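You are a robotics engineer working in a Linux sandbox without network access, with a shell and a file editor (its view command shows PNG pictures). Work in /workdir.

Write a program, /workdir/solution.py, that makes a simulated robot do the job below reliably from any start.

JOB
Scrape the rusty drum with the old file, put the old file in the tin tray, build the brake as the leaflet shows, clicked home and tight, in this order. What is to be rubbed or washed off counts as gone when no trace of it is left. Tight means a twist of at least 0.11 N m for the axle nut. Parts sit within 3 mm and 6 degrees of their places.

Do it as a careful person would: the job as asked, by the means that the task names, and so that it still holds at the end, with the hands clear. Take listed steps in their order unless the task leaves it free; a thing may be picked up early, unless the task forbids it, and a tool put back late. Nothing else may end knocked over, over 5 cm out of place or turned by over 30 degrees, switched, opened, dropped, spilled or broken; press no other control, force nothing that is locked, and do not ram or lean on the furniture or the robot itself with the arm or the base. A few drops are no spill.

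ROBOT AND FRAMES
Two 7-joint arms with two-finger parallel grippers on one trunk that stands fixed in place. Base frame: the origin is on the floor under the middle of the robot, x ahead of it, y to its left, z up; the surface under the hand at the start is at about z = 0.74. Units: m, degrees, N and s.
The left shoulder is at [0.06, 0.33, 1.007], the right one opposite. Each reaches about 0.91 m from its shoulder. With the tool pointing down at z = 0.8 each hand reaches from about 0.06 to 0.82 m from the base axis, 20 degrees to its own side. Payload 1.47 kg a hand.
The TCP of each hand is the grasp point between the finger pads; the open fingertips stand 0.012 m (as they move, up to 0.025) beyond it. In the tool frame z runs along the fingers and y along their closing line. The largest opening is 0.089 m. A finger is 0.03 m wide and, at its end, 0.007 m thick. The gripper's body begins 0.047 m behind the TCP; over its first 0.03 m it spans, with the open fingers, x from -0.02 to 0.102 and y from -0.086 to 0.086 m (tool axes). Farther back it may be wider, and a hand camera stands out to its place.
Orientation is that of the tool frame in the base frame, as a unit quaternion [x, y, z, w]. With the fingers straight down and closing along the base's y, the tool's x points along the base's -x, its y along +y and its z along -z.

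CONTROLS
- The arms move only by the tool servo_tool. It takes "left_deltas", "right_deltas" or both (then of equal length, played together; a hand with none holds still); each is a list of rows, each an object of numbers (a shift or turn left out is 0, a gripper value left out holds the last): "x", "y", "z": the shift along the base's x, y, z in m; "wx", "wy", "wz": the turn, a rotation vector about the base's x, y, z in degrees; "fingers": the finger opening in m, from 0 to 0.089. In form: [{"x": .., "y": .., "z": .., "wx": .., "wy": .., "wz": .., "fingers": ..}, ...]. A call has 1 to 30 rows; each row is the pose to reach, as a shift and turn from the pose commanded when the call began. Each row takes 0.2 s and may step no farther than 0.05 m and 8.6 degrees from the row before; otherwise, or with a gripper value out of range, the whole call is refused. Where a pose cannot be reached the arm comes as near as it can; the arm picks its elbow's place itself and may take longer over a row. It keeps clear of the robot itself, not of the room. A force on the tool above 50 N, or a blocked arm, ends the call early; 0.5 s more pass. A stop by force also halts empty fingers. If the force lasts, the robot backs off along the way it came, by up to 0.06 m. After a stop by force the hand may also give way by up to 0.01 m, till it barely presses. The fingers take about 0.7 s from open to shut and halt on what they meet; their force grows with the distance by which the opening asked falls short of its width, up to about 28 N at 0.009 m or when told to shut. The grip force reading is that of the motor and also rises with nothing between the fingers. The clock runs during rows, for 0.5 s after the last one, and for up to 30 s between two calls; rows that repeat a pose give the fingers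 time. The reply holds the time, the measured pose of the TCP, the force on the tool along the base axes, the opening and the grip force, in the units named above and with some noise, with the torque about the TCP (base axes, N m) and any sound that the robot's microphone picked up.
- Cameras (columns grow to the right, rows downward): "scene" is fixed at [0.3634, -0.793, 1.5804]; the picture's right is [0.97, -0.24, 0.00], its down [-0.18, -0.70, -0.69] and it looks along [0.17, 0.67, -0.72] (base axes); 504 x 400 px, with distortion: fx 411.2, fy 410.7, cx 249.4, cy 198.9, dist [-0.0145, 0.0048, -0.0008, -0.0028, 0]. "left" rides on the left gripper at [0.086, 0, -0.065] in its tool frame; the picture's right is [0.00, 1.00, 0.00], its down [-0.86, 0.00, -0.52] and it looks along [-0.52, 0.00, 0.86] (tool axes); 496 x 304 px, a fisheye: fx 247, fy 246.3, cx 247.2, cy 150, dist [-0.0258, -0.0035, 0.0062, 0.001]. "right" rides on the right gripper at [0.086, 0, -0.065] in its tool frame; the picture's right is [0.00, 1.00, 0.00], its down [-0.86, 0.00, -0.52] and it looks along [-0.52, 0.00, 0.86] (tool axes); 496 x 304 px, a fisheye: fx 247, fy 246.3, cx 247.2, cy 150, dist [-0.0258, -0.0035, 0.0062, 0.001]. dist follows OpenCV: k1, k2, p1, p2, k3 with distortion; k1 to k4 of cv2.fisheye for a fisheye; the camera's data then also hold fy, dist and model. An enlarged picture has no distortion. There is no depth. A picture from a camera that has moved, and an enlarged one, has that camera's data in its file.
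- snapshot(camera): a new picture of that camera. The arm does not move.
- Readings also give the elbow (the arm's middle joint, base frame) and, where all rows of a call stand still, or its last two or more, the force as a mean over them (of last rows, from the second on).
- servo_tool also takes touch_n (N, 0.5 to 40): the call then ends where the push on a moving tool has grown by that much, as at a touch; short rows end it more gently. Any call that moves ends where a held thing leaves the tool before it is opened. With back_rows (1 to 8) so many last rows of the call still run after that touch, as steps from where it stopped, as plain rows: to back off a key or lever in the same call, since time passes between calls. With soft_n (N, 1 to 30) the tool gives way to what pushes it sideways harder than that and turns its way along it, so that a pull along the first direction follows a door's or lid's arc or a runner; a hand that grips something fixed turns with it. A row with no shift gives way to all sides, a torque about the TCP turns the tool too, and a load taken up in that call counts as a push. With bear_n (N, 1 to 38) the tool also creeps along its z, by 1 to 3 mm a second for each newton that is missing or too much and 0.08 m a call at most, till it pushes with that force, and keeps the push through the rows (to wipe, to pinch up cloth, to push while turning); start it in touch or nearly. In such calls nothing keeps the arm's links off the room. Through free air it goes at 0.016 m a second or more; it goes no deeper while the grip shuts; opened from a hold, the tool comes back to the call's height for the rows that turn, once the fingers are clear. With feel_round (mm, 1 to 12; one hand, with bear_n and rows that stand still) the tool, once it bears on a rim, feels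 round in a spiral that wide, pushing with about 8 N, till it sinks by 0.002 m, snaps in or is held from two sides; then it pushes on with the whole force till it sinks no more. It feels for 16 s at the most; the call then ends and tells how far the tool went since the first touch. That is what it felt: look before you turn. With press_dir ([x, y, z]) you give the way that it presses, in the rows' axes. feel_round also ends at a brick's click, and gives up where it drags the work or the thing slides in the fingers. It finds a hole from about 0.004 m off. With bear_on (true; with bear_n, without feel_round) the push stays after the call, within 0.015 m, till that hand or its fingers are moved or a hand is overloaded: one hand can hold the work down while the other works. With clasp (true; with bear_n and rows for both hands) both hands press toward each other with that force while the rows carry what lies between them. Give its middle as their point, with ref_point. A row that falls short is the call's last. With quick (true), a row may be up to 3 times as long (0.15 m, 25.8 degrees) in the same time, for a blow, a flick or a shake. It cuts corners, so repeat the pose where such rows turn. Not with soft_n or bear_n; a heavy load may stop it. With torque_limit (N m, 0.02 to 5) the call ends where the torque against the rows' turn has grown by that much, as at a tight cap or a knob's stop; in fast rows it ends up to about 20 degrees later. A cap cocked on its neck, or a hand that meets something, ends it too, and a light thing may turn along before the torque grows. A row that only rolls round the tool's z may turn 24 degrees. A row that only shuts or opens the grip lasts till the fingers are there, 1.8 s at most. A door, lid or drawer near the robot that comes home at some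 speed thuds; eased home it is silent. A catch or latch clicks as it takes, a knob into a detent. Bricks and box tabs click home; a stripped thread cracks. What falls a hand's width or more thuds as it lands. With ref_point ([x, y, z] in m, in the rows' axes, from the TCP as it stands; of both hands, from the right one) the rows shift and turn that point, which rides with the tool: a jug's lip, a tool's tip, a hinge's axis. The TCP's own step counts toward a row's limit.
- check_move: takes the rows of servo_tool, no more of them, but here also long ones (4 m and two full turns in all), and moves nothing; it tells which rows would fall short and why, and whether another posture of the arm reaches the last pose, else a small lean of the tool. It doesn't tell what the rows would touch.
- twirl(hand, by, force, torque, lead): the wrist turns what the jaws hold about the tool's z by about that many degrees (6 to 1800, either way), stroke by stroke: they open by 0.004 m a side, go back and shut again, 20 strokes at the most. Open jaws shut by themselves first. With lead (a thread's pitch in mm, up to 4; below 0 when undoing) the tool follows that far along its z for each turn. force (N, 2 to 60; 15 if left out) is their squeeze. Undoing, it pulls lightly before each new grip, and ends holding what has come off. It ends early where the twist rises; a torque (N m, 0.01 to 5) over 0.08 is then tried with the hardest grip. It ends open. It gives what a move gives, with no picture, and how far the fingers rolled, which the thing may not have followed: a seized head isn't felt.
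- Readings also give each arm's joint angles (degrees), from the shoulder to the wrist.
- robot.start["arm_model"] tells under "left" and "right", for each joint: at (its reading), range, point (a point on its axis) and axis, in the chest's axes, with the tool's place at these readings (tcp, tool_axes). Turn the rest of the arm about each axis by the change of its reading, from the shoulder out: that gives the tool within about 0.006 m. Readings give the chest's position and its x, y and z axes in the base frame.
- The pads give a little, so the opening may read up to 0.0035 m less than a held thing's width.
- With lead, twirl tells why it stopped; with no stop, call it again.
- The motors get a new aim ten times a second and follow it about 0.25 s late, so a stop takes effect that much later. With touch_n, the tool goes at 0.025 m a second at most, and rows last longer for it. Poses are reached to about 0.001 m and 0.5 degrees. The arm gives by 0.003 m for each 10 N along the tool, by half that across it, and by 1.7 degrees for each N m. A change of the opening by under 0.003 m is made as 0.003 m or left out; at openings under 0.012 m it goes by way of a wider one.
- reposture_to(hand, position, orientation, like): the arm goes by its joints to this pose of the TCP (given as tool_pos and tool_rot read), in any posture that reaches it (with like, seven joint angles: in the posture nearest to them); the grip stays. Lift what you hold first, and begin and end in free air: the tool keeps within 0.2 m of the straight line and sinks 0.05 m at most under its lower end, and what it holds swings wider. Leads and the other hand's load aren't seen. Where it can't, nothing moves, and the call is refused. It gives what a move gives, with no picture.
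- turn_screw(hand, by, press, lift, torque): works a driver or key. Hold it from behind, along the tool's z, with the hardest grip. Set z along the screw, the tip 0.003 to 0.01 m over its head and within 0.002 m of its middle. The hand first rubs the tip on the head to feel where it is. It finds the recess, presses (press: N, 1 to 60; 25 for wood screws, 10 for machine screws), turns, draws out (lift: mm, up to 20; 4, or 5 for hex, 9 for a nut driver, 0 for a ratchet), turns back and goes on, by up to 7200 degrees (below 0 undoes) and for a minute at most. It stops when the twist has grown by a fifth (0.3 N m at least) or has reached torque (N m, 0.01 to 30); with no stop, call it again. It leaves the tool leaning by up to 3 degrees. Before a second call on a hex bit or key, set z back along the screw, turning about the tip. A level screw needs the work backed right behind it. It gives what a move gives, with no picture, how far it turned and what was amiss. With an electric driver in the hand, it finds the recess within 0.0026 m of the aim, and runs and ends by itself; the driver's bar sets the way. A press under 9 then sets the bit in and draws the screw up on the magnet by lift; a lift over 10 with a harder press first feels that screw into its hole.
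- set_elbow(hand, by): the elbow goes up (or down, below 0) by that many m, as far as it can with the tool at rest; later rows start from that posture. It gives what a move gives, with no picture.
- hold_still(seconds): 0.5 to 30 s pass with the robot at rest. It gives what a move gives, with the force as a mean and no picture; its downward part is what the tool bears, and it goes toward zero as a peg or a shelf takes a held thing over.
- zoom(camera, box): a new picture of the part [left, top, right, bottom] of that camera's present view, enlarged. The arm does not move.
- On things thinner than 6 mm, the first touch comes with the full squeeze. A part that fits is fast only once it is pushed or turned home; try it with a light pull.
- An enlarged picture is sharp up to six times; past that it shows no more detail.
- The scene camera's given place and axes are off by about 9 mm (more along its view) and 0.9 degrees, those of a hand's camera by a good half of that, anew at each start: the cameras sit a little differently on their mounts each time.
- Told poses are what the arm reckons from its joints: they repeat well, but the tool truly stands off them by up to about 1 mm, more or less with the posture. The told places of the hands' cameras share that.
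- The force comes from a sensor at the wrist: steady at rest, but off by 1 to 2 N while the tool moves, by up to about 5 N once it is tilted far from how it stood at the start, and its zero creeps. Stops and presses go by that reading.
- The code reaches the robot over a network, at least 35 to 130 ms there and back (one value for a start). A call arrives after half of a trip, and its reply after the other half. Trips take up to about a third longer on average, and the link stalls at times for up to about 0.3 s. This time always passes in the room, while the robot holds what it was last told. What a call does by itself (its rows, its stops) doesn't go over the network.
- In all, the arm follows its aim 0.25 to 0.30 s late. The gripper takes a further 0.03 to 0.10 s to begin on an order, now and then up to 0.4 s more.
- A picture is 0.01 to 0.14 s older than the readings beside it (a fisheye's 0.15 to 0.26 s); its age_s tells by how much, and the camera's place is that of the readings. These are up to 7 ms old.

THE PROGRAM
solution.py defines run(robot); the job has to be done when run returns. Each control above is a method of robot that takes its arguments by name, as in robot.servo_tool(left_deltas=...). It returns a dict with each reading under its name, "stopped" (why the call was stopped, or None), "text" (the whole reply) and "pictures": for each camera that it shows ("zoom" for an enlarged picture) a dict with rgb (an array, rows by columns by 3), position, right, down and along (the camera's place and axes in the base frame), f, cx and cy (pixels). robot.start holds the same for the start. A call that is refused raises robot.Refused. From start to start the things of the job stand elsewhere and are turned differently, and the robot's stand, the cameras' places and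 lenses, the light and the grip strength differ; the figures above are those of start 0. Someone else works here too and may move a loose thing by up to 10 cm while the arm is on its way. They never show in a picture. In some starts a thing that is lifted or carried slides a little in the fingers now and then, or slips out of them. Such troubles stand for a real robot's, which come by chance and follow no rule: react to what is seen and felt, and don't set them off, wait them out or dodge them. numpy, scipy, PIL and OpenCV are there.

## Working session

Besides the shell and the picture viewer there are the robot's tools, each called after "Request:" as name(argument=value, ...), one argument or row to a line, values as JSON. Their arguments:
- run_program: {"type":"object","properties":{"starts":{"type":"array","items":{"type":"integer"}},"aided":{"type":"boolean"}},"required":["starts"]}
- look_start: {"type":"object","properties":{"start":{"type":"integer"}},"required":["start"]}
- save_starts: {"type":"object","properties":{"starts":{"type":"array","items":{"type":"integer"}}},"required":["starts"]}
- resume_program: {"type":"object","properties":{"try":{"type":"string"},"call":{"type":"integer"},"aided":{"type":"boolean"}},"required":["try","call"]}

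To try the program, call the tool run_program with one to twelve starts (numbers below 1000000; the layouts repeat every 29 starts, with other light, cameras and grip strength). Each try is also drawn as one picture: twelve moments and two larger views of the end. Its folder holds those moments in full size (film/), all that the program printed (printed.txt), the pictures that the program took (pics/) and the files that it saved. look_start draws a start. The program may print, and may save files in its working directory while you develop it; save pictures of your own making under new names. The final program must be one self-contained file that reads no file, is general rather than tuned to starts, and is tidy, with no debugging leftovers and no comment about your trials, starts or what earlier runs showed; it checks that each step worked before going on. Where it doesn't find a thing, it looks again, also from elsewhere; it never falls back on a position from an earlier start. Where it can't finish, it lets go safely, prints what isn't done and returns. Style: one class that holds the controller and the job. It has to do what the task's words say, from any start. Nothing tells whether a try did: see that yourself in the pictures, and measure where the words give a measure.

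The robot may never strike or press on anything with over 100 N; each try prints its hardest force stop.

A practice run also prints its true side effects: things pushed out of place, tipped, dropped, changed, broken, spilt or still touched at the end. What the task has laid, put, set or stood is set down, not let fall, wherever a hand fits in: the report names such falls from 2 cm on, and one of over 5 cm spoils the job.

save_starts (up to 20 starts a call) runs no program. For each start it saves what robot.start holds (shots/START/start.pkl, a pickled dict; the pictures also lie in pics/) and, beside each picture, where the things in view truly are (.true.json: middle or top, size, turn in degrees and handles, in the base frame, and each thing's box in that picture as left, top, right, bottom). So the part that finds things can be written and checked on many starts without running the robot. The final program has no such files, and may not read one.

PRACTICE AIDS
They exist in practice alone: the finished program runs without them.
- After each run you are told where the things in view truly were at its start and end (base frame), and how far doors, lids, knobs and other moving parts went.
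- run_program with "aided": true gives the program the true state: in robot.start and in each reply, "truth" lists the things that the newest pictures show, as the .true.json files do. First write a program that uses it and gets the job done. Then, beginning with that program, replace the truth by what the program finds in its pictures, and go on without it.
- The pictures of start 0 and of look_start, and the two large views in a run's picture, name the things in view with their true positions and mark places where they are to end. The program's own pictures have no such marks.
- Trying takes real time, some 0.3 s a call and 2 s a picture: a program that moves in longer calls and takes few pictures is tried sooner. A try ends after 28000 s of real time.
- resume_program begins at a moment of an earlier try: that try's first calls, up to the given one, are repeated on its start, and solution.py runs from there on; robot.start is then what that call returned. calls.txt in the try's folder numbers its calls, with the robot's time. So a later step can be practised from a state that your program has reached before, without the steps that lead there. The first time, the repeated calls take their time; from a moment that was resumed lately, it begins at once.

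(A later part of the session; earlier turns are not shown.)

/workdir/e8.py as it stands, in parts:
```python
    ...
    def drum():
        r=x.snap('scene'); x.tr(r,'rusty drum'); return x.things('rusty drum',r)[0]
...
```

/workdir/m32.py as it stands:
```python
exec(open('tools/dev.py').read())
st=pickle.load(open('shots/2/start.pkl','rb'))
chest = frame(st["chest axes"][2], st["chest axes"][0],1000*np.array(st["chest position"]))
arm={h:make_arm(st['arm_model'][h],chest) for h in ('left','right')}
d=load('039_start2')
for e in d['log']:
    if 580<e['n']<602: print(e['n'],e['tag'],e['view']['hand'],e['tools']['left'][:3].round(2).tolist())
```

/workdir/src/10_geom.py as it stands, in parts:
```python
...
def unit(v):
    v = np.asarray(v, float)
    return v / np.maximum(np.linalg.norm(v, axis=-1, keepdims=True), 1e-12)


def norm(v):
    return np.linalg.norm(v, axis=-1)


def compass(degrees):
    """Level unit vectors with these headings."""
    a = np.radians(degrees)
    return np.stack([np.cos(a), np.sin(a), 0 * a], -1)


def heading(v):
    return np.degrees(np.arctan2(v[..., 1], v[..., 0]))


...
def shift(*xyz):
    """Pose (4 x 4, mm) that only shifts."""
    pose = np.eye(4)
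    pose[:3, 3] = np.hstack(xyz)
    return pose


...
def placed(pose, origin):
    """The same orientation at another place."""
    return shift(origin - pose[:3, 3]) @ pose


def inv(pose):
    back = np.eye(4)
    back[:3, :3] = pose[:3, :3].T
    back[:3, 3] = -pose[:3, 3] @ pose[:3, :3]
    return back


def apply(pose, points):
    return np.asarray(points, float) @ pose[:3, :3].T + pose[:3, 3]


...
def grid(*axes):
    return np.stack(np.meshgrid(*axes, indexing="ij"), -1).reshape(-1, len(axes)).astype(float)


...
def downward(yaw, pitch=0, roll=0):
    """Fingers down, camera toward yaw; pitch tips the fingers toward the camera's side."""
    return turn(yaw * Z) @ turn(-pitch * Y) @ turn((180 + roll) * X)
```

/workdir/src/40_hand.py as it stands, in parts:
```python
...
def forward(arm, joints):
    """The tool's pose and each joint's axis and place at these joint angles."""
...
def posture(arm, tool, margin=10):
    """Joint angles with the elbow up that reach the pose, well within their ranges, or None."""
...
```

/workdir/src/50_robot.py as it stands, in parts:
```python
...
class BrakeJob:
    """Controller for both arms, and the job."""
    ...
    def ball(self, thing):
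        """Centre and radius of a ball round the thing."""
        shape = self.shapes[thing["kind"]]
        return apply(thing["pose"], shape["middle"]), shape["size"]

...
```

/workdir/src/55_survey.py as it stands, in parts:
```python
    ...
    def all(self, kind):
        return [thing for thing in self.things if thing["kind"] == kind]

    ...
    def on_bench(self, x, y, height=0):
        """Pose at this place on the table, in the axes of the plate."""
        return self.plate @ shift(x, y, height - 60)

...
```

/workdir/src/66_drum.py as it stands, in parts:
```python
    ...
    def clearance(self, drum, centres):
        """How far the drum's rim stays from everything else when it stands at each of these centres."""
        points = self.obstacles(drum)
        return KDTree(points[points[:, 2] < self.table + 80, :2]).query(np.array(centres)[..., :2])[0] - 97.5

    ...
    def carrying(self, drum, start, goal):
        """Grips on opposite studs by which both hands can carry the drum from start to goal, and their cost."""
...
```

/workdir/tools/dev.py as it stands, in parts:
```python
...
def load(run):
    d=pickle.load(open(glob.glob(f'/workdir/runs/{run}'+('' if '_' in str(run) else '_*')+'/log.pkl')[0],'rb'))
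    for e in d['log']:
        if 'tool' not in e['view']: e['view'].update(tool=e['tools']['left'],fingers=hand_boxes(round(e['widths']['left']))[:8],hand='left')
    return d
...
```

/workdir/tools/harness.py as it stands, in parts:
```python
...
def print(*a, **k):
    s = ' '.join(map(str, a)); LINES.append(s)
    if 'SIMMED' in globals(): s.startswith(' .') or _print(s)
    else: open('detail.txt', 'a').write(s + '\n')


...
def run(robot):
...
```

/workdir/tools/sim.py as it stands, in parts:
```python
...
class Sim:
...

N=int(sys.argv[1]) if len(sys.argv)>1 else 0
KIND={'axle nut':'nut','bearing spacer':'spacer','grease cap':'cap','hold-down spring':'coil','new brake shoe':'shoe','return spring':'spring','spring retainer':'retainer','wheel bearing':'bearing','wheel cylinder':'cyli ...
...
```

```bash
cd /workdir && cat >> m32.py <<'EOF'
T=[e for e in d['log'] if e['n']==588][0]['tools']['left']; T=placed(T,np.array([434.5,-261.2,920.9]))
a=arm['left']; b=posture(a,T,0); home=placed(downward(20),a['shoulder']+(280,150,60)); e=posture(a,home,6)
print(b,e)
for q in np.linspace(b,e,16):
    t=forward(a,q)[0]; line=unit((home-T)[:3,3]); print(t[:3,3],t[:3,2], 'off line %.0f'%norm(np.cross(t[:3,3]-T[:3,3],line)))
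print(d['plate'][:3,3])
EOF
python3 m32.py; sed -n '/^def hand_boxes/,/^def hands_apart/p' src/40_hand.py; grep -n "#46[0-7] \|#47[0-9] " runs/039_start17/detail.txt | cut -c1-150 | tail -12
```

```text
588 glance drum right [[-0.27, -0.54, 0.8, 506.7], [-0.9, -0.15, -0.4, -297.0], [0.33, -0.83, -0.45, 838.1]]
[ 90.5809  33.8615 -34.2306 100.9877 -94.644   20.0402  60.5345] [-28.1859 -31.4823  -0.0015 129.4198   0.0059  82.0691  -8.1673]
[ 434.5 -261.2  920.9] [ 0.8    -0.4011 -0.4462] off line 0
[ 504.144  -200.8698  946.103 ] [ 0.8559 -0.2535 -0.4508] off line 78
[ 561.872  -129.5399  968.1282] [ 0.8773 -0.0963 -0.4701] off line 145
[605.4095 -50.6211 986.7746] [ 0.8624  0.0588 -0.5027] off line 198
[ 633.5544   32.077  1002.0927] [ 0.8129  0.2007 -0.5467] off line 236
[ 646.1982  114.7112 1014.3411] [ 0.7338  0.3199 -0.5993] off line 259
[ 644.2293  193.7283 1023.9328] [ 0.6328  0.4091 -0.6574] off line 266
[ 629.3502  266.1178 1031.375 ] [ 0.5189  0.4643 -0.7177] off line 260
[ 603.8441  329.5728 1037.2117] [ 0.4013  0.4846 -0.7773] off line 243
[ 570.3275  382.5617 1041.9701] [ 0.2889  0.4716 -0.8331] off line 216
[ 531.5199  424.3182 1046.1182] [ 0.1889  0.4296 -0.883 ] off line 183
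[ 490.0505  454.7709 1050.0327] [ 0.1069  0.3643 -0.9251] off line 146
[ 448.3145  474.4341 1053.9807] [ 0.0463  0.2822 -0.9582] off line 107
[ 408.3784  484.2821 1058.1136] [ 0.0087  0.19   -0.9817] off line 69
[ 371.9308  485.6235 1062.4721] [-0.0062  0.0941 -0.9955] off line 32
[ 340.266  479.988 1067.   ] [ 0.  0. -1.] off line 0
[562.1132 -59.9633 800.1193]
def hand_boxes(opening):
    """The hand as boxes (low and high corner, tool axes); all but the fingers have a margin."""
    half, tip = opening / 2, fingertip(opening)
    side = [(-15, half, tip - 12, 15, half + 7, tip),
            (-15, half, tip - 44, 15, half + 12.5, tip - 12),
            (-16, half, tip - 56, 16, half + 25, tip - 37),
            (-17, half, -95, 17, 52 + 0.8 * half, tip - 52)]
    middle = [(-22, -52, -80, 22, 52, -46.5), (-39, -54, -170, 39, 54, -68), (-62, -35, -150, 0, 35, -78),
              (68, -24, -102, 114, 24, -58), (0, -18, -150, 114, 18, -85), (-55, -55, -300, 55, 55, -150)]
    mirrored = [(x0, -y1, z0, x1, -y0, z1) for x0, y0, z0, x1, y1, z1 in side]
    return np.array(side + mirrored + middle, float).reshape(-1, 2, 3)


def corners_of(boxes):
    return boxes[:, grid((0, 1), (0, 1), (0, 1)).astype(int), np.arange(3)].reshape(-1, 3)


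def box_distance(boxes, points, limit=30):
    """Least distance from points to boxes, along a box axis (below 0 inside), at most limit."""
    points = np.ascontiguousarray(points.T, np.float32)
    near = (points > boxes[:, 0].min(0)[:, None] - limit) & (points < boxes[:, 1].max(0)[:, None] + limit)
    points = points[:, near[0] & near[1] & near[2]]
    middle, half = boxes.mean(1).T.astype(np.float32), (boxes[:, 1] - boxes[:, 0]).T.astype(np.float32) / 2
    out = np.abs(points[:, None] - middle[..., None]) - half[..., None]
    return float(out.max(0).min(initial=limit))


@cache
def hand_frame(opening):
    """Points on the edges of the hand's boxes."""
    return np.vstack([line(a, b, 3 + abs(a[2]) / 20)["edges"][0][:, :3] for box in hand_boxes(opening)
                      for a in corners_of(box[None]) for b in corners_of(box[None])
                      if (a != b).sum() == 1 and (b >= a).all()])


def hands_apart(one, one_opening, other, other_opening):
364: .#464 t889 servo l [552.3  41.4 866.6] F [-0.2  0.5 -0.9] M [-4 -1  3] w0.0 g22 n1 
367: .#465 t895 servo l [553.1  41.1 956.8] F [-0.4  0.4 -0.6] M [-3 -4  2] w0.0 g22 n3 
368: .#466 t897 repos l [ 339.   480.9 1067.8] F [-0.4  0.7 -0.4] M [-6 -4  2] w0.0 g21 n0 
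369: .#467 t898 servo r [ 339.2 -481.5 1066.5] F [ 0.3 -0.5  0.7] M [8 7 0] w18.7 g0 n1 
373: .#470 t904 servo l [ 339.7  479.1 1067.7] F [-0.5  0.6 -0.6] M [-6 -6  2] w12.7 g0 n1 
374: .#471 t906 servo r [498.2  25.6 874.1] F [ 0.7 -0.3  0.5] M [ 5 11 -2] w31.2 g0 n1 
375: .#472 t907 servo r [497.6  27.  924.6] F [ 0.2 -0.6  0.3] M [ 8  5 -1] w31.2 g0 n3 
376: .#473 t908 servo r [497.9  27.1 954.6] F [ 0.3 -0.5  0.6] M [ 8  5 -1] w31.2 g0 n2 
377: .#474 t911 repos r [ 339.8 -480.4 1066.4] F [ 0.2 -0.5  0.4] M [8 4 0] w31.2 g0 n0 
378: .#475 t913 servo l [ 339.9  479.3 1067.3] F [-0.1  0.5 -0.4] M [-4  0  2] w88.5 g0 n1 
379: .#476 t916 repos l [ 417.7  183.8 1081.1] F [-0.4  0.  -0.3] M [ 4 -6  1] w88.5 g0 n0 
380: .#479 t919 repos l [ 295.1   83.2 1059.5] F [-0.8 -0.1 -0.2] M [ 8 -9  0] w88.5 g0 n0 
```

```bash
cd /workdir && for s in 1 2 13 0 17; do echo "--- $s"; grep -h "drum at\|poked drum\|   nut" runs/039_start$s/detail.txt; done; grep -v '^ \.' runs/039_start1/detail.txt | sed -n '1,200p' | cut -c1-210
```

```text
--- 1
drum at [-0.5 -0.2  2. ] [ 0.2  0.1 -0.5] 0.782025742764486
   poked drum False
--- 2
drum at [ 0.1 -0.1  2.7] [-1.3  0.6 -0.9] 0.7981544879217856
--- 13
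drum at [-0.4 -0.2  2.1] [ 0.  -0.1 -0.9] 0.7596751889548148
   poked drum False
--- 0
drum at [-0.  -1.2  2.7] [-1.3 -0.9 -1.4] 0.794671371682665
   nut True [-0.9  0.4  2. ]
--- 17
drum at [ 0.9 -0.2  2.4] [ 0.2 -0.2  0. ] 0.7064283946675596
   poked drum False
   nut True [ 0.8 -1.1  7.7]
MODE C
#160 t373 surveyed
== CHECKPOINT s call 160 t373
   [50] drum [  88.6 -202.5   13. ] yaw -31.2
   [52] glance drum [0.3 0.1 0.4] [ 0.   0.1 -0.1] q 0.82
#177 t401 grabbed right off [0.4 0.  0.5] [0.2 0.2 0.1] F [ 0.1 -0.3  0.1] w 51.2
   [53] drum [  46.5 -245.    13. ] yaw -2.9
   [55] glance drum [0.8 0.8 0.6] [-0.   0.1  0.1] q 0.82
#200 t440 grabbed right off [-0.9  0.   1. ] [ 0.1  0.5 -0.3] F [-0.1 -1.2  2.4] w 51.8
   [56] drum [  49.7 -241.3   13. ] yaw -0.2
   [58] glance file [0.2 0.9 0. ] [-0.  -0.  -0.2] q 0.61
#225 t485 picked file lean 0 left [396.3  39.  795.1] F [-0.5  0.6 -1.5] w 19.8
   [59] held file [-0.4  0.  -0.2] [ 0.  -0.2  0.2] q 0.64
#242 t512 taken over right [ 446.9  -42.1 1023. ] F [ 0.2 -0.1 -0.1] w 24.0
   #244 REFUSED reposture_to: it found no way there; nothing moved
   [60] held file [0.6 0.3 0.3] [-0.2 -1.1  0.1] q 0.82
   [61] glance drum [0.1 0.7 0. ] [-0.  0. -0.] q 0.62
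#266 t571 scraped 30 [ -4.    0.6 207.9] 24.0
   [62] held file [-0.1  0.2 -0.1] [0.2 0.1 0.1] q 0.65
   [63] glance drum [0.  0.3 0. ] [-0.  0.  0.] q 0.67
#297 t693 scraped 90 [ -2.5   0.1 204.5] 24.0
   [64] held file [-0.2 -0.1 -0. ] [-0.1 -0.7 -0. ] q 0.72
   [65] glance drum [-0.5 -0.5  0. ] [ 0.  0. -0.] q 0.66
#325 t795 scraped 150 [ -4.    0.3 203.1] 24.0
   [66] held file [-0.6  0.1 -0.1] [ 0.1 -1.2  0.1] q 0.83
   [67] glance drum [ 0.4 -0.2  0. ] [-0.  0. -0.] q 0.66
#350 t882 scraped 210 [ -7.6   0.  203. ] 24.0
   [68] held file [-0.6 -0.1 -0.2] [ 0.1 -0.5  0. ] q 0.8
   [69] glance drum [-0.   0.4  0. ] [ 0.  0. -0.] q 0.68
#373 t957 scraped 270 [ -9.9  -0.1 205.7] 24.0
   [70] held file [-0.5  0.2 -0.1] [-0.3  1.3  0. ] q 0.59
   [71] glance drum [-0.3 -0.4  0. ] [ 0.  0. -0.] q 0.69
#395 t1023 scraped 330 [ -5.7   0.3 202.8] 24.0
== CHECKPOINT t call 404 t1034
   [75] tray [-154.9 -323.2  -60. ] yaw 69.7
   [77] held file [-0.9  0.4 -0. ] [0.  0.8 0.1] q 0.73
== CHECKPOINT d call 425 t1073
   [80] drum [  49.9 -240.    13.2] yaw -0.2
   [82] glance drum [ 0.  -0.5  0.5] [-0.1  0.1 -0. ] q 0.83
#441 t1099 grabbed right off [-0.4 -0.1  0.7] [ 0.1  0.1 -0.3] F [ 0.  -0.2  0. ] w 51.8
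   [83] drum [  59.5 -241.2   13.2] yaw -0.3
   [85] glance drum [0.8 1.  0.4] [-0.2  0.1  0.1] q 0.84
#464 t1135 grabbed right off [ 0.4 -0.8  0.3] [-0.4  0.3 -0.3] F [ 0.4 -1.3  0.5] w 7.7
   [86] glance drum [ 0.5 -1.  -0. ] [-0.2 -0.   0.3] q 0.37
#476 t1160 grabbed left off [-1.   0.9 -2.4] [ 0.4  0.2 -0. ] F [-2.9  3.7 -3.8] w 9.6
   [87] glance drum [ 2.9 -0.4  0. ] [ 0.5  0.2 -0.3] q 0.44
#489 t1183 grabbed right off [0.1 0.7 0.9] [0.  0.  0.2] F [ 2.1 -0.9  2.6] w 9.6
   [88] drum [  59.9 -405.   -58.9] yaw 89.2
== CHECKPOINT 9 call 505 t1216
   [90] glance bearing [0.3 0.2 0.1] [-0.  0.  0.] q 0.96
#517 t1238 picked bearing lean 30 left [829.  436.1 798.1] F [-0.6  0.9 -0.7] w 40.0
   [91] held bearing [-0.2  0.2 -0.3] [ 0.1 -1.4  0.1] q 0.89
#527 t1256   touch left off [0.4 0.2 0.3] [ 0.1  0.2 -0. ] F [ 0.1  1.9 -0.4] w 40.0
#528 t1258   press 6  left off [0.3 0.2 0.2] [-0.1 -0.4  0.1] F [-0.8  2.3  5.3] w 40.0
#531 t1262   unloaded left off [0.4 0.2 0.3] [0.  0.1 0. ] F [-0.2  1.7  1.9] w 40.0
   [92] glance bearing [0.3 0.6 0.6] [ 0.3  0.3 -0. ] q 0.93
== CHECKPOINT 10 call 535 t1267
   [93] glance spacer [-0.1 -0.1  0.1] [-0.  0. -0.] q 0.95
#547 t1286 picked spacer lean 0 left [723.3 411.4 810.2] F [-0.2  1.9 -1.4] w 23.0
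   [94] held spacer [ 0.3  0.2 -0.3] [-0.1 -0.1 -0. ] q 0.95
#557 t1303   touch left off [ 0.4  0.1 -0.1] [ 0.   0.3 -0.1] F [ 0.3  1.3 -0.1] w 23.0
#558 t1306   press 6  left off [ 0.4 -0.  -0.1] [-0.   0.2 -0.1] F [0.  1.7 6. ] w 23.0
#561 t1310   unloaded left off [ 0.3  0.1 -0.1] [0.2 0.4 0. ] F [0.  1.4 0.3] w 23.0
   [95] glance spacer [ 0.   0.  -0.1] [0.  0.3 0. ] q 0.94
== CHECKPOINT 11 call 565 t1314
   [96] drum [  59.5 -405.8  -58.9] yaw 89.2
   [98] glance drum [ 0.9  0.1 -0.7] [-0.2  0.2 -0.1] q 0.68
#582 t1341 grabbed right off [0.2 0.7 0.6] [ 0.3 -0.4  0.1] F [1.8 3.1 0.1] w 50.6
   [99] drum [  69.  -204.2  -58.9] yaw 89.2
   [101] glance drum [ 1.   0.4 -0.7] [-0.2  0.1  0. ] q 0.67
#606 t1382 grabbed right off [-0.9  0.2  0.1] [ 0.1 -0.1 -0.2] F [ 0.3 -0.3  0.1] w 51.8
   [102] drum [  73.2 -199.9  -58.9] yaw 89.6
   [104] glance drum [ 0.1  0.  -0.6] [-0.1  0.3 -0. ] q 0.66
#629 t1417 grabbed right off [-0.   0.   0.2] [ 0.1 -0.2 -0.5] F [ 0.6 -1.5  0.2] w 9.3
   [105] glance drum [-0.   0.5 -0.8] [ 0.1 -0.3 -0.7] q 0.58
#639 t1433 grabbed left off [-0.1 -0.1 -0. ] [ 0.1 -0.2  0.2] F [ 0.   2.  -0.6] w 9.3
   carried [  72.7 -200.1  -43.9] lag [ 0.5  0.4 -0.3] [0.2 0.5 0.4] F [  0.6   2.  -11.6] [ -0.8  -0.1 -11.3] w 9.3 9.3
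   carried [  72.7 -200.1  116.1] lag [ 0.1  0.  -0.6] [-0.2  0.1  0.1] F [  1.6   2.9 -12.3] [ -1.2  -1.1 -10.9] w 9.3 9.3
   carried [  0.   0. 115.] lag [-1.6 -0.4 -1.7] [0.1 0.2 1.6] F [ -0.3   2.3 -15.1] [ 0.4 -0.3 -8.4] w 9.3 9.3
   carried [  0.   0. 101.] lag [-1.3 -0.2 -2. ] [0.5 0.4 1.3] F [  0.    1.7 -15.7] [-0.2  0.1 -7.2] w 9.3 9.3
   [106] glance drum [-1.1  0.8 -5.2] [ 1.8  0.4 -0. ] q 0.64
   [107] glance drum [-0.8  1.2 -5.4] [1.4 0.5 0.6] q 0.7
   carried [  0.   0. 101.] lag [-0.9 -0.2 -1.6] [1.4 0.2 1.9] F [  0.7   1.1 -15.1] [ 0.   0.7 -7.8] w 9.3 9.3
   [108] glance drum [ 0.2 -0.4  0.3] [ 0.2 -0.1 -0.1] q 0.64
   [109] glance drum [ 0.5 -0.4  0.1] [-0.2 -0.   0.5] q 0.7
   carried [ 0.  0. 53.] lag [-1.4 -0.3 -1.8] [ 0.1 -0.2  1.3] F [ -0.2   1.5 -15.1] [ 0.6  0.4 -8. ] w 9.3 9.3
   [110] glance drum [-0.7  0.3  0.1] [ 0.3  0.1 -0.6] q 0.64
   [111] glance drum [-0.6  0.  -0.3] [-0.2  0.2 -0.1] q 0.7
   carried [ 0.  0. 43.] lag [-1.3 -0.6 -1.7] [-0.   0.1  1.7] F [  0.4   2.6 -15.2] [ 0.  -0.5 -7.8] w 9.3 9.3
   carried [-0.5  1.2  5.8] lag [0. 0. 0.] [0. 0. 0.] F [-0.6  2.  -9.5] [ 1.4  0.8 -7.2] w 9.3 9.3
   carried [-0.5  1.2  2.8] lag [ 0.3 -0.1  2.8] [ 0.3 -0.1  3. ] F [-2.7  4.8 -5. ] [ 1.   0.1 -2.9] w 9.3 9.3
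drum at [-0.5 -0.2  2. ] [ 0.2  0.1 -0.5] 0.782025742764486
#685 t1515   press 8  left off [-0.2 -0.3 -0.7] [0. 0. 0.] F [-0.6  2.3  8.7] w 0.0
#686 t1517   press 20  left off [-0.9 -1.1 -1.5] [0. 0. 0.] F [-3.8  2.1 21.3] w 0.0
#687 t1519   press 30  left off [-1.  -1.4 -1.6] [0. 0. 0.] F [-5.1  2.9 32.9] w 0.0
   poked drum False
== CHECKPOINT e call 693 t1528
```

```bash
cd /workdir && for s in 17 0; do echo "--- $s"; sed -n '/CHECKPOINT 12/,$p' runs/039_start$s/detail.txt | grep -v '^ \.' | cut -c1-420; done; cat runs/039_start17/printed.txt | tail -5 | cut -c1-400
```

```text
--- 17
== CHECKPOINT 12 call 925 t1622
   [136] glance bearing [ 0.3 -0.2 -0.2] [ 0.  0. -0.] q 0.91
#937 t1639 picked bearing lean 0 left [536.2 354.5 812.5] F [-0.8  0.3 -1.5] w 40.0
   [137] held bearing [0.1 0.  0.2] [0. 0. 0.] q 0.92
#947 t1652   touch left off [0.2 0.3 6.5] [-0.3  0.1  0.1] F [-1.1  0.1 -0.7] w 40.0
#948 t1654   press 6  left off [ 0.4 -1.   0. ] [ 0.1 -0.5 -0. ] F [ 3.  -3.3  3.6] w 40.0
#951 t1658   unloaded left off [ 0.6 -1.1 -0.1] [ 0.2 -0.1 -0. ] F [ 1.3 -1.7  0.4] w 40.0
   [138] glance bearing [ 1.  -1.3 -0.5] [0.1 0.4 0. ] q 0.64
== CHECKPOINT 13 call 955 t1662
   [139] glance nut [ 0.5  0.3 -0. ] [ 0.  -0.  -0.2] q 0.82
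#967 t1680 picked nut lean 0 left [371.1 396.1 814.6] F [-0.7  0.1 -1. ] w 18.7
   [140] held nut [-0.4  0.   0.3] [ 0.  -0.1  0. ] q 0.89
   #979 twirl: stops so far: 1, the hardest at 105 N | fingers rolled: 900.0 | strokes: 7
   #980 twirl: stops so far: 1, the hardest at 105 N | fingers rolled: 900.0 | strokes: 8
   #981 twirl: stops so far: 1, the hardest at 105 N | fingers rolled: 183.0 | strokes: 3 | stopped: the grip shut on nothing
   #982 twirl: stops so far: 1, the hardest at 105 N | fingers rolled: 1.0 | strokes: 2 | stopped: the twist at the wrist rose to the torque asked for
   nut True [ 0.8 -1.1  7.7]
   [141] glance nut [-0.6 -0.3  0.6] [ 0.4 -0.2  0.2] q 0.72
== CHECKPOINT 14 call 985 t1864
   [142] glance cap [-0.3  0.2 -0.1] [0. 0. 0.] q 0.75
#996 t1882 picked cap lean 0 left [701.7 470.9 797.2] F [-0.6  0.1 -1.3] w 51.2
   [143] held cap [-0.1  0.  -0. ] [ 0.1 -0.4  0. ] q 0.77
#1006 t1898   touch left off [-0.4 -0.3  1.6] [ 0.  -0.2  0.5] F [-0.5  0.1 -0.4] w 51.2
#1007 t1900   press 6  left off [-0.5 -0.3  1.5] [-0.2 -0.5  0.5] F [-0.4 -0.2  5.2] w 51.2
#1008 t1902   press 14  left off [-0.3 -0.6  1.2] [-0.4 -0.8  0.4] F [-1.8  0.4 13.7] w 51.2
#1011 t1906   unloaded left off [-0.7 -0.3  1.5] [-0.2 -0.4  0.5] F [ 0.3 -0.2  1.7] w 51.2
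   [144] glance cap [-0.6 -0.2  1.6] [0.2 0.1 0. ] q 0.79
#1020 t1918   press 8  left off [ 0.7 -0.2 -0.2] [0. 0. 0.] F [-0.9  0.4  9. ] w 0.0
   #1021 servo: heard: snap
#1021 t1921   press 20  left off [ 0.1 -0.2 -1.4] [0. 0. 0.] F [-2.2  1.3 20.3] w 0.0
   poked cap True
== CHECKPOINT e call 1025 t1926
--- 0
== CHECKPOINT 12 call 1185 t2025
   [173] glance bearing [ 0.7  0.4 -0.5] [-0. -0.  0.] q 0.89
#1197 t2048 picked bearing lean 0 left [715.9 141.4 801.3] F [ 1.  0. -1.] w 40.0
   [174] held bearing [-0.1 -0.1  0.1] [-0.  -0.1 -0. ] q 0.93
#1207 t2062   touch left off [0.6 0.3 4.5] [-0.3  0.2 -0.3] F [ 1.4 -0.7 -0.7] w 40.0
#1208 t2064   press 6  left off [0.4 0.4 3.6] [-0.5 -0.1 -0.3] F [ 0.9 -0.8  4.5] w 40.0
   #1209 servo: the left tool went since the first touch: [-0.0011, 0.0007, -0.0059] | stopped in row 2 (left hand): it sank and bears again, or is held from two sides
#1209 t2076   press 10 {'feel_round': 2} left off [-0.9  1.1 -2.4] [-1.2 -1.1 -1.3] F [0.9 0.2 0.3] w 40.0
#1209 t2076   unloaded left off [-0.9  1.1 -2.4] [-1.2 -1.1 -1.3] F [0.9 0.2 0.3] w 40.0
   [175] glance bearing [-0.2  0.6 -1.6] [-0.7 -0.6  0. ] q 0.92
== CHECKPOINT 13 call 1213 t2080
   [176] glance nut [ 0.1  0.4 -0.3] [-0.  -0.  -0.1] q 0.92
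#1225 t2098 picked nut lean 0 left [702.   71.9 802.3] F [ 0.5 -0.3 -0.7] w 18.9
   [177] held nut [-0.7  0.   0.4] [-0.2 -0.3  0.1] q 0.9
   #1237 twirl: fingers rolled: 900.0 | strokes: 7
   #1238 twirl: fingers rolled: 900.0 | strokes: 7
   #1239 twirl: fingers rolled: 347.0 | strokes: 5 | stopped: the twist at the wrist rose to the torque asked for
   nut True [-0.9  0.4  2. ]
   [178] glance nut [-0.   0.5  0.8] [-0.2 -0.1  0. ] q 0.89
== CHECKPOINT 14 call 1242 t2269
   [179] glance cap [-0.   0.3 -0. ] [0.  0.  0.2] q 0.81
#1253 t2289 picked cap lean 7 left [541.  196.5 804.2] F [ 0.6  0.2 -0.4] w 52.1
   [180] held cap [-0.1 -0.3 -0.4] [-0.5 -0.9 -0.1] q 0.8
#1262 t2303   touch left off [-0.4 -0.1  2.5] [ 0.5 -0.1  0.2] F [ 0.   1.  -0.9] w 51.6
#1263 t2306   press 6  left off [-0.5  0.1  0.9] [ 0.3 -0.4  0.2] F [0.3 1.2 5.4] w 51.6
#1264 t2308   press 14  left off [-0.7  0.2  0.6] [-0.2 -0.9  0.1] F [-1.1  2.1 14.1] w 51.6
#1267 t2312   unloaded left off [-0.6  0.2  0.8] [ 0.1 -0.5  0.2] F [0.4 0.3 4.9] w 51.6
   [181] glance cap [-0.5  0.4  1. ] [ 0.1  0.1 -0. ] q 0.82
#1281 t2333   press 8  right off [-0.2 -0.  -0.3] [0. 0. 0.] F [-0.2 -0.8  7.5] w 0.0
   #1282 servo: heard: snap
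#1282 t2336   press 20  right off [-0.6 -0.  -1.5] [0. 0. 0.] F [ 0.4  0.1 19.5] w 0.0
   poked cap True
== CHECKPOINT e call 1286 t2340
MODE E
Looking again: the hand was stopped on its way
['== CHECKPOINT e call 1025 t1926'] .#1030 t1934 repos l [461.3  28.9 993.6] F [-1.2 -0.1 -0.5] M [ 10 -17   0] w88.7 g0 n0
```

```bash
cd /workdir && sed -n '/CHECKPOINT 13/,/CHECKPOINT 14/p' runs/039_start17/detail.txt | grep '^ \.' | tail -9 | cut -c1-200;  sed -n '/CHECKPOINT 13/,/CHECKPOINT 14/p' runs/039_start0/detail.txt | grep '^ \.' | tail -8 | cut -c1-200; grep -h "twirl" runs/035*/detail.txt | cut -c1-200
```

```text
 .#974 t1690 servo l [514.   40.2 929.9] F [-0.5  0.4 -1.1] M [ 0 -7  1] w18.7 g28 n2 
 .#975 t1692 servo l [513.6  42.  930. ] F [-0.5 -0.2 -0.9] M [ 8 -6  1] w18.7 g28 n2 
 .#977 t1694 servo l [513.8  39.7 919.6] F [-0.2  0.  -0.1] M [ 3 -7 -1] w18.7 g28 n2 {'touch_n': 3}
 .#978 t1697 servo l [513.8  39.7 919.6] F [-2.1 -1.1  5.5] M [ 6 -3  1] w18.7 g28 n8 {'bear_n': 5}
 .#979 t1755 twirl l [513.6  40.1 916.3] F [-0.5  0.5 -0.6] M [-3 -6  1] w29.3 g0 n0 
 .#980 t1823 twirl l [513.3  40.6 912. ] F [-0.5  0.4 -0.5] M [ 0 -6  1] w29.5 g0 n0 
 .#981 t1851 twirl l [514.4  39.8 915.5] F [ 0.8 -0.6 -1.3] M [-10 -13   9] w11.2 g28 n0 
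 .#982 t1862 twirl l [514.8  39.6 915.6] F [-0.4  0.  -0.4] M [ 5 -5  0] w19.2 g0 n0 
 .#983 t1863 servo l [515.2  39.8 954.9] F [-0.4  0.2 -0.6] M [ 3 -5  0] w19.2 g0 n2 
 .#1232 t2108 servo l [613.5 -60.8 929.9] F [ 0.4 -0.2 -0.3] M [-2  6  0] w18.9 g27 n2 
 .#1233 t2110 servo l [614.7 -61.3 929. ] F [ 0.7 -0.2 -0.4] M [-2 10  0] w18.9 g28 n2 
 .#1235 t2112 servo l [613.8 -61.  919.1] F [0.9 0.  0.4] M [-1  8  0] w18.9 g28 n2 {'touch_n': 3}
 .#1236 t2115 servo l [613.7 -60.9 919.1] F [1.3 0.1 4.6] M [ 3 14 -1] w18.9 g28 n8 {'bear_n': 5}
 .#1237 t2173 twirl l [613.3 -59.9 915.2] F [0.5 0.  0.1] M [-5  7  0] w29.2 g0 n0 
 .#1238 t2232 twirl l [613.7 -60.1 911.1] F [ 0.5 -0.1 -0.1] M [-3  7  0] w29.2 g0 n0 
 .#1239 t2266 twirl l [613.  -60.7 909.6] F [0.6 0.2 0.1] M [-7 10  0] w29.7 g0 n0 
 .#1240 t2267 servo l [612.7 -60.7 949.9] F [ 0.3 -0.2 -0.3] M [-1  5  0] w29.7 g0 n2 
   #399 twirl: fingers rolled: 720.0 | strokes: 6
 .#399 t661 twirl r [612.9 -60.5 914.8] F [0.5 0.  0. ] M [-1  9 -2] w29.2 g0 n0 
   #402 twirl: fingers rolled: 720.0 | strokes: 6
 .#402 t711 twirl r [612.7 -60.6 911.2] F [0.6 0.1 0.1] M [-2 10 -1] w29.2 g0 n0 
   #405 twirl: fingers rolled: 682.0 | strokes: 7 | stopped: the twist at the wrist rose to the torque asked for
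 .#405 t768 twirl r [612.7 -60.6 907.4] F [ 0.1 -0.6  0.1] M [ 9  4 -2] w29.2 g0 n0 
   #408 twirl: fingers rolled: 1.0 | strokes: 2 | stopped: the twist at the wrist rose to the torque asked for
 .#408 t779 twirl r [613.  -60.6 907.5] F [0.  0.  0.5] M [-1  2 -1] w29.2 g0 n0 
   #411 twirl: fingers rolled: 1.0 | strokes: 2 | stopped: the twist at the wrist rose to the torque asked for
 .#411 t792 twirl r [613.  -60.6 907.5] F [0.5 0.  0.5] M [ 1  8 -1] w29.2 g0 n0 
   #414 twirl: fingers rolled: 0.0 | strokes: 2 | stopped: the twist at the wrist rose to the torque asked for
 .#414 t804 twirl r [613.6 -60.7 907.7] F [0.1 0.  0.3] M [ 0  3 -1] w29.2 g0 n0 
   #417 twirl: fingers rolled: 1.0 | strokes: 2 | stopped: the twist at the wrist rose to the torque asked for
 .#417 t816 twirl r [613.7 -60.6 907.8] F [ 0.1 -0.5  0.3] M [ 8  3 -1] w29.2 g0 n0 
   #420 twirl: fingers rolled: 1.0 | strokes: 2 | stopped: the twist at the wrist rose to the torque asked for
 .#420 t829 twirl r [613.6 -60.6 907.9] F [ 0.3 -0.1  0.3] M [ 2  8 -1] w29.2 g0 n0 
   #423 twirl: fingers rolled: 0.0 | strokes: 2 | stopped: the twist at the wrist rose to the torque asked for
 .#423 t841 twirl r [613.5 -60.6 908. ] F [ 0.6 -0.2  0.2] M [ 4 11 -1] w29.2 g0 n0 
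   #426 twirl: fingers rolled: 1.0 | strokes: 2 | stopped: the twist at the wrist rose to the torque asked for
 .#426 t854 twirl r [613.3 -60.5 908.1] F [ 0.5 -0.4  0.6] M [ 7 10 -1] w29.2 g0 n0 
```

```bash
cd /workdir && ls -d runs/03[5-8]*; for f in runs/035*/detail.txt; do echo $f; sed -n '/CHECKPOINT 12/,/CHECKPOINT 14/p' $f | grep -v '^ \.' | grep -v twirl | cut -c1-160 | head -20; done; grep -n "drum" src/20_shapes.py; sed -n '/drum = /,+6p' src/20_shapes.py | head -20
```

```text
runs/035_start0
runs/035_start1
runs/035_start10
runs/035_start11
runs/035_start2
runs/035_start3
runs/035_start4
runs/035_start5
runs/035_start6
runs/035_start7
runs/035_start8
runs/035_start9
runs/036_start5
runs/037_start5
runs/038_start5
runs/038_start9
runs/035_start0/detail.txt
runs/035_start1/detail.txt
runs/035_start10/detail.txt
runs/035_start11/detail.txt
runs/035_start2/detail.txt
runs/035_start3/detail.txt
runs/035_start4/detail.txt
runs/035_start5/detail.txt
runs/035_start6/detail.txt
runs/035_start7/detail.txt
runs/035_start8/detail.txt
== CHECKPOINT 12 call 240 t389
   [56] glance bearing [ 0.6  0.2 -0.1] [-0.  0.  0.] q 0.91
#252 t404 picked bearing lean 10 left [729.6  31.6 798.4] F [ 0.1 -0.5 -0.1] w 40.0
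   [57] held bearing [-0.3 -0.4 -0.6] [-0.2 -0.2 -0. ] q 0.93
#262 t416   touch left off [ 0.3 -0.4  4.7] [-0.2 -0.1  0.1] F [ 1.6 -1.2 -0.1] w 40.0
#263 t418   press 6  left off [-0.1 -0.1  4.3] [-0.3 -0.3  0.1] F [ 1.6 -1.2  4.5] w 40.0
   #264 servo: the left tool went since the first touch: [-0.0003, 0.0005, -0.0075] | stopped in row 2 (left hand): it sank and bears again, or is held from two
#264 t433   press 10 {'feel_round': 2} left off [-0.4  0.5 -3.1] [-0.4 -0.4 -0.5] F [ 0.7 -0.8  1.6] w 39.6
#265 t435   press 14  left off [-0.6  0.6 -3.1] [-0.8 -0.9 -0.6] F [-2.4  1.2 14.5] w 39.6
#268 t438   unloaded left off [-0.5  0.6 -3.3] [-0.7 -0.5 -0.5] F [ 0.2 -0.9  4. ] w 39.6
   [58] glance bearing [ 0.  -0.  -1.6] [ 0.1  0.  -0. ] q 0.91
#282 t458   press 8  right off [ 0.2 -0.5 -3.4] [0. 0. 0.] F [-1.  -1.   8.2] w 22.0
#283 t461   press 20  right off [-0.2 -0.4 -3.4] [0. 0. 0.] F [-1.8 -1.7 21.9] w 22.3
#284 t463   press 30  right off [-0.2  0.3 -3.2] [0. 0. 0.] F [-4.9 -1.9 31.9] w 18.4
   #290 servo: stopped in row 2 (right hand): the held thing left the tool
Looking again: a thing slipped out of the fingers
#334 t522 surveyed
   [71] glance bearing [ 1.1  1.2 -0.1] [-0.  0.  0.] q 0.73
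#343 t539 picked bearing lean 0 right [614.  -59.4 917.7] F [ 0.3 -0.3 -0.2] w 39.6
   [72] held bearing [-1.2 -0.1  1.7] [-0.2 -0.  -0. ] q 0.91
runs/035_start9/detail.txt
137:    drum = join(lathe([(91.5, 0), (95, 0), (97.5, 5), (97.5, 10), (95, 10.5), (95, 42.5), (92, 45.5), (26, 45.5),
144:        drum=finished(drum, studs), studs=finished(blind(drum), studs),
    drum = join(lathe([(91.5, 0), (95, 0), (97.5, 5), (97.5, 10), (95, 10.5), (95, 42.5), (92, 45.5), (26, 45.5),
                       (26, 41.5), (89.5, 41.5), (89.5, 3)], 6, creases=[0, 1, 5, 6]),
                lathe([(26, 11), (26, 61), (23.5, 61.5), (23.5, 66.2), (22.8, 67), (21.4, 67), (20.2, 66), (20.2, 61),
                       (13.4, 61), (13.4, 21), (20.2, 21), (20.2, 12.5), (22, 11)], 3, creases=[0, 3, 5, 8, 9, 12]))
    stud = join(lathe([(0, 45.5), (4.8, 45.5), (4.8, 72), (4.1, 73), (0, 73)], 2, creases=[3]), ring(41 * Z, 6.5, 2))
    studs = join(*(moved(shift(STUD * out), stud) for out in compass(np.arange(4) * 90.0)))
    return dict(
```

```bash
cd /workdir && for s in 1 2 13; do echo "--- $s"; sed -n '/CHECKPOINT t/,/CHECKPOINT d/p' runs/039_start$s/detail.txt | grep -B3 -A3 "touch_n': 5" | cut -c1-190; done; sed -n '/^def file_grip/,/^def /p' src/40_hand.py; grep -n "tray\|file" src/20_shapes.py
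```

```text
--- 1
 .#412 t1051 servo r [ 444.8 -315.5  923.1] F [ 0.2  0.4 -1.5] M [-2  1 -1] w24.0 g27 n4 
   [77] held file [-0.9  0.4 -0. ] [0.  0.8 0.1] q 0.73
 .#415 t1054 servo r [ 445.2 -317.5  904.5] F [ 0.1  0.3 -2.1] M [ 6 -2  1] w24.0 g28 n2 
 .#416 t1061 servo r [ 432.  -356.6  775.4] F [ 0.1  0.1 -0.6] M [13 -5 -2] w24.0 g28 n10 {'touch_n': 5}
 .#417 t1062 servo r [ 431.2 -356.9  775.4] F [ 0.2  0.4 -0.4] M [ 3 -1  0] w34.6 g0 n1 
 .#418 t1064 servo r [ 431.  -356.4  835.1] F [ 0.5  0.1 -0.6] M [9 0 4] w34.6 g0 n3 
 .#419 t1065 servo r [ 431.1 -356.5  835.3] F [ 0.3  0.1 -0.6] M [ 7 -1  1] w89.0 g0 n1 
--- 2
 .#409 t996 servo r [ 407.8 -381.3  921.8] F [ 0.  -1.1 -1. ] M [14  0  1] w24.0 g29 n3 
   [77] held file [-0.8 -0.1 -0.2] [ 0.  -0.7 -0.1] q 0.82
 .#412 t998 servo r [ 407.8 -377.6  902.7] F [-0.1 -1.1 -0.7] M [18  0  2] w24.0 g28 n2 
 .#413 t1000 servo r [ 408.  -378.3  886. ] F [-0.3 -0.9 -0.5] M [ 9 -1  0] w24.0 g27 n10 {'touch_n': 5}
 .#414 t1003 servo r [ 408.  -378.4 1036.7] F [-0.1 -0.7 -0.7] M [14  0  1] w24.0 g28 n8 
Looking again: the file does not go into the tray
 .#416 t1007 servo l [ 339.8  479.8 1067.2] F [-0.4  0.  -0.3] M [ 0 -4 -1] w41.9 g0 n1 
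--
 .#471 t1088 servo r [ 408.  -381.8  922.4] F [-0.1 -0.8 -0.9] M [12  0  1] w24.0 g28 n3 
   [94] held file [-0.2  0.1 -0.1] [-0.  -0.2 -0. ] q 0.82
 .#474 t1091 servo r [ 407.8 -379.4  902.8] F [ 0.1 -0.7 -0.9] M [11  1 -1] w24.0 g28 n2 
 .#475 t1094 servo r [ 405.8 -368.3  863.3] F [ 0.3 -0.6 -0.4] M [ 0  2 -4] w24.0 g28 n10 {'touch_n': 5}
 .#476 t1096 servo r [ 405.4 -369.2 1013.5] F [ 0.5 -1.  -1.2] M [10  4 -6] w24.0 g28 n8 
Looking again: the file does not go into the tray
 .#478 t1099 servo l [ 340.4  479.4 1066.9] F [-0.6 -0.4 -0.8] M [ 6 -7 -1] w89.0 g0 n1 
--
 .#538 t1194 servo r [ 408.  -381.1  923.5] F [ 0.  -0.6 -0.7] M [11  1 -1] w24.0 g28 n3 
   [113] held file [0.7 0.1 0.4] [-0.  -2.1 -0.1] q 0.57
 .#541 t1197 servo r [ 409.  -378.   902.4] F [-0.1 -0.7 -0.8] M [12  0  1] w24.0 g28 n2 
 .#542 t1204 servo r [ 400.5 -336.4  771.6] F [0.1 0.  0.7] M [ 8  3 -3] w24.0 g27 n10 {'touch_n': 5}
 .#543 t1205 servo r [ 400.4 -336.9  771.7] F [ 0.2 -0.8  0.1] M [ 6  3 -3] w34.6 g0 n1 
 .#544 t1206 servo r [ 400.2 -336.9  831.2] F [ 0.2 -0.8  0.4] M [ 8  2 -3] w34.6 g0 n3 
 .#545 t1208 servo r [ 400.4 -336.8  831. ] F [ 0.1 -0.7  0.4] M [10  2 -2] w89.0 g0 n1 
--- 13
 .#410 t990 servo r [ 425.  -347.4  923. ] F [ 0.7  1.  -2.1] M [-17   8  -8] w24.1 g27 n3 
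   [77] held file [-1.4  0.  -0.3] [-0.1 -1.9  0. ] q 0.8
 .#413 t993 servo r [ 424.6 -344.7  902. ] F [ 0.1  0.7 -2.1] M [-15   3  -1] w24.1 g28 n2 
 .#414 t995 servo r [ 425.1 -344.5  890.8] F [ 0.3  0.9 -1.5] M [-37   4   0] w24.1 g28 n10 {'touch_n': 5}
 .#415 t997 servo r [ 425.1 -344.8 1040.9] F [ 0.6  1.  -2.8] M [-26   9  -8] w24.1 g28 n8 
Looking again: the file does not go into the tray
 .#417 t1000 servo l [ 339.9  480.1 1066.9] F [0.3 0.1 0. ] M [-1  4 -1] w42.5 g0 n1 
--
 .#464 t1074 servo r [ 424.2 -346.8  922.9] F [ 0.   1.2 -2.4] M [-24   3   1] w24.1 g28 n3 
   [92] held file [-0.6 -0.1 -0.3] [-0.  -0.4  0. ] q 0.85
 .#467 t1077 servo r [ 425.7 -345.   903. ] F [-0.1  0.8 -2.5] M [-21   1   3] w24.1 g28 n2 
 .#468 t1080 servo r [ 426.5 -333.2  859.7] F [-0.3  0.5 -2.6] M [-20   0   4] w24.1 g28 n10 {'touch_n': 5}
 .#469 t1082 servo r [ 427.1 -333.2 1010.4] F [-0.1  0.8 -2.6] M [-22   0   3] w24.1 g28 n8 
Looking again: the file does not go into the tray
 .#471 t1085 servo l [ 340.2  479.9 1066.9] F [ 0.4  0.2 -0.1] M [-4  7 -1] w88.9 g0 n1 
--
 .#518 t1157 servo r [ 424.5 -346.2  922.4] F [-0.1  1.3 -2.4] M [-25   1   3] w24.1 g28 n3 
   [107] held file [0.5 0.  0.2] [ 0.1 -1.2  0. ] q 0.52
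 .#521 t1160 servo r [ 425.5 -344.2  902.6] F [-0.2  1.5 -2.6] M [-30   0   4] w24.1 g28 n2 
 .#522 t1167 servo r [ 431.6 -302.7  772.8] F [ 0.2  0.5 -0.2] M [-28   3   2] w24.1 g28 n10 {'touch_n': 5}
 .#523 t1168 servo r [ 431.5 -302.8  772.9] F [ 0.   1.  -0.7] M [-20   1   1] w34.6 g0 n1 
 .#524 t1169 servo r [ 430.7 -302.6  833. ] F [ 0.1  1.1 -1.5] M [-29   4  -1] w34.6 g0 n3 
 .#525 t1171 servo r [ 430.9 -302.7  832.9] F [ 0.   1.2 -1.4] M [-28   2   2] w88.9 g0 n1 
def file_grip(slant=0):
    """The tool's pose on the file's handle, butt in the palm, with the file swung this much toward the camera."""
    return turn(90 * X) @ shift(-77, 0, 0) @ downward(0, 90 - slant)


def stud_grip(out, way, side):
34:def lathe(profile, step, span=180, creases=None):
35:    """Solid made by turning a closed (radius, height) profile about z, by span to either side."""
36:    corners = np.array(profile, float)
177:        file=finished(moved(frame(X, Y), lathe([(0, -125), (7, -125), (12, -118), (12, -51), (9, -33), (8, -33), (8, -21),
180:        tray=finished(loop(149, 44.5, 19, 6), loop(146.5, 42, 19, 6),
```

```bash
cd /workdir && cat > tools/state.py <<'EOF'
"exec: job(run_start, checkpoint) gives a BrakeJob in the kinematic stand-in, in the state of that checkpoint"
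import sys,re
src=open('/workdir/tools/sim.py').read()
exec(src[:src.index('N=int(sys.argv')])
def job(run,cp=None):
    d=pickle.load(open(f'/workdir/runs/{run}/log.pkl','rb')); n=int(run.split('start')[1])
    j=BrakeJob(Sim(n if n<20 else 0))
    vars(j).update(pickle.loads(d['check'][cp or list(d['check'])[-1]][1]))
    if cp is None: j.things=d['things']
    return j
EOF
cat > m33.py <<'EOF'
exec(open('tools/state.py').read())
j=job('039_start5'); (drum,)=j.all('drum'); goal=j.plate@shift(0,0,3)
for t in j.things:
    if t['kind'] in('drum','tray','file','block','leaflet'): print(t['kind'],apply(inv(j.plate),t['pose'][:3,3]),heading(t['pose'][:3,0]))
for radius,way in grid((205,212,225),np.arange(-150,-59,10)):
    spot=j.on_bench(*radius*compass(way)[:2])
    print(radius,way,'path %.0f end %.0f'%(j.clearance(drum,np.linspace(spot[:3,3],drum['pose'][:3,3],12)).min(),j.clearance(drum,spot[:3,3])),'cost %.1f'%j.carrying(drum,spot,goal)[0])
EOF
python3 m33.py; grep -v '^ \.' runs/039_start5/detail.txt | tail -32 | cut -c1-150
```

```text
block [-196.  -59.  -60.] 0.13961996907987503
leaflet [248.7 100.9 -60. ] 7.183273000908793
drum [ -37.  -406.8  -59.4] -5.903044589546996
tray [-202.2 -349.6  -60. ] 83.42057751095419
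file [-200.6  -20.7  -46. ] -81.25366820326983
205.0 -150.0 path -97 end -97 cost 1.2
205.0 -140.0 path -81 end -81 cost 1.2
205.0 -130.0 path -71 end -55 cost 1.3
205.0 -120.0 path -53 end -49 cost 1.3
205.0 -110.0 path -26 end -26 cost 1.8
205.0 -100.0 path -47 end -15 cost 2.9
205.0 -90.0 path -70 end -35 cost 4.8
205.0 -80.0 path -91 end -34 cost 7.2
205.0 -70.0 path -97 end -14 cost 10.4
205.0 -60.0 path -87 end 6 cost inf
212.0 -150.0 path -97 end -97 cost 1.2
212.0 -140.0 path -87 end -87 cost 1.2
212.0 -130.0 path -75 end -57 cost 1.3
212.0 -120.0 path -57 end -56 cost 1.3
212.0 -110.0 path -29 end -29 cost 2.0
212.0 -100.0 path -45 end -19 cost 3.1
212.0 -90.0 path -72 end -42 cost 5.3
212.0 -80.0 path -95 end -41 cost 7.5
212.0 -70.0 path -95 end -18 cost inf
212.0 -60.0 path -83 end 13 cost inf
225.0 -150.0 path -96 end -96 cost 1.2
225.0 -140.0 path -96 end -96 cost 1.3
225.0 -130.0 path -83 end -64 cost 1.3
225.0 -120.0 path -67 end -67 cost 1.3
225.0 -110.0 path -34 end -34 cost 2.2
225.0 -100.0 path -44 end -26 cost 3.6
225.0 -90.0 path -73 end -54 cost 5.7
225.0 -80.0 path -97 end -53 cost 8.9
225.0 -70.0 path -89 end -25 cost inf
225.0 -60.0 path -77 end 12 cost inf
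#210 t424 grabbed left off [-0.9  0.3 -0.7] [0.4 0.  0. ] F [0.6 1.2 0.4] w 9.6
   [57] glance drum [ 1.3  0.2 -0. ] [ 0.3  0.3 -0.1] q 0.49
#223 t446 grabbed right off [ 0.1  0.1 -0.7] [ 0.1 -0.   0.2] F [1.3 0.2 0.8] w 9.6
   [58] drum [ -37.  -406.8  -59.4] yaw 84.1
== CHECKPOINT 9 call 238 t477
   [60] glance bearing [ 0.3 -0.2  0.1] [-0.  0. -0.] q 0.9
#250 t500 picked bearing lean 30 left [629.2 337.6 811.4] F [ 1.9 -0.1  0. ] w 38.7
   [61] held bearing [-0.1 -0.7  0.9] [-0.1 -2.4 -0. ] q 0.9
#260 t516   touch left off [ 0.3 -0.3  0.8] [0.1 0.  0.1] F [ 1.5 -0.6  0.3] w 38.7
#261 t518   press 6  left off [ 0.2 -0.2  0.9] [ 0.  -0.2 -0. ] F [ 2.  -0.2  5.4] w 38.7
#264 t522   unloaded left off [ 0.3 -0.1  0.8] [0.1 0.  0.1] F [ 1.9 -0.6  2.6] w 38.7
   [62] glance bearing [ 0.  -0.4  0.9] [0.1 0.3 0.1] q 0.93
== CHECKPOINT 10 call 268 t527
   [63] glance spacer [ 0.  -0.3 -0.2] [-0. -0. -0.] q 0.9
#281 t549 picked spacer lean 10 right [423.5 277.2 811.9] F [ 0.6  0.  -0.6] w 23.2
   [64] held spacer [ 0.  -0.3  0.1] [ 0.  -0.2  0. ] q 0.93
#291 t565   touch right off [ 0.3  0.  -0.4] [ 0.1  0.  -0. ] F [0.6 0.2 0.5] w 23.2
#292 t567   press 6  right off [ 0.3  0.  -0.4] [ 0.1 -0.1 -0. ] F [-0.4 -0.5  5.9] w 23.2
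#295 t571   unloaded right off [ 0.2  0.  -0.4] [ 0.1  0.  -0. ] F [0.8 0.1 0.6] w 23.2
   [65] glance spacer [ 0.2  0.  -0.2] [ 0.1 -0.1  0. ] q 0.88
== CHECKPOINT 11 call 299 t576
Traceback (most recent call last):
  File "solution.py", line 2215, in run
    try: main(j)
  File "solution.py", line 2247, in main
    j.attempt(j.mount_drum,place) if kind=='drum' else j.attempt(j.mount_part,kind,place,height)
  File "solution.py", line 2101, in attempt
    return step(*arguments)
  File "solution.py", line 1974, in mount_drum
    raise Trouble("there is no way to lift the drum")
<run_path>.Trouble: there is no way to lift the drum
```

```bash
cd /workdir && cat > m33.py <<'EOF'
exec(open('tools/state.py').read())
j=job('039_start5'); (drum,)=j.all('drum'); goal=j.plate@shift(0,0,3)
for t in j.things: print(t['kind'],apply(inv(j.plate),j.ball(t)[0]),round(heading(t['pose'][:3,0])),t.get('fixed'))
EOF
python3 m33.py; grep -v '^ \.' runs/039_start5/detail.txt | head -12 | cut -c1-150
```

```text
plate [-0.3  0.  -7.3] 0 True
block [-196.  -59.  -55.] 0 True
board [-82.4 396.8 -45.1] 0 True
leaflet [333.1 111.3  51.8] 7 False
drum [ -36.8 -406.7  -25.8] -6 False
tray [-202.2 -349.6  -49.5] 83 False
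file [-203.8    0.3  -46. ] -81 None
shoe [-219.5  223.3  -45.4] -146 None
shoe [132.7 120.9 -45.4] -154 None
spring [ 92.  314.1 -43.3] -52 None
spring [138.1 389.  -43.1] -111 None
bearing [ 0.  0. 18.] -45 True
bearing [ 30.4 588.4 -53.3] 142 None
cap [ -2.  158.1 -39.8] -78 None
cylinder [ -9.9 362.5 -37.2] -123 None
spacer [ 0.  0. 44.] 15 True
coil [-37.2 517.1 -53. ] -163 None
coil [172.8 476.  -52.9] 80 None
nut [ 83.1 463.2 -42.4] 30 None
retainer [-132.2  386.5  -43.5] -157 None
retainer [  22.8 -272.2  -58.8] -170 None
MODE A
#161 t335 surveyed
== CHECKPOINT s call 161 t335
   [50] drum [  29.9 -266.7   13. ] yaw 25.1
   [52] glance drum [0.2 0.2 0.4] [ 0.   0.1 -0.1] q 0.78
#177 t363 grabbed right off [ 0.1 -0.2  0.3] [0.1 0.1 0.2] F [0.3 0.9 0.4] w 52.0
   [53] drum [ -20.8 -240.5   13. ] yaw -5.6
   [55] glance drum [0.8 1.  0.3] [-0.1  0.2  0.1] q 0.73
#198 t397 grabbed right off [-0.7 -1.1  0.1] [-0.5  0.2 -0.1] F [-1.9 -1.4  1. ] w 7.2
   [56] glance drum [-1.   0.1 -0.1] [ 0.1 -0.1 -0.1] q 0.5
#210 t424 grabbed left off [-0.9  0.3 -0.7] [0.4 0.  0. ] F [0.6 1.2 0.4] w 9.6
   [57] glance drum [ 1.3  0.2 -0. ] [ 0.3  0.3 -0.1] q 0.49
```

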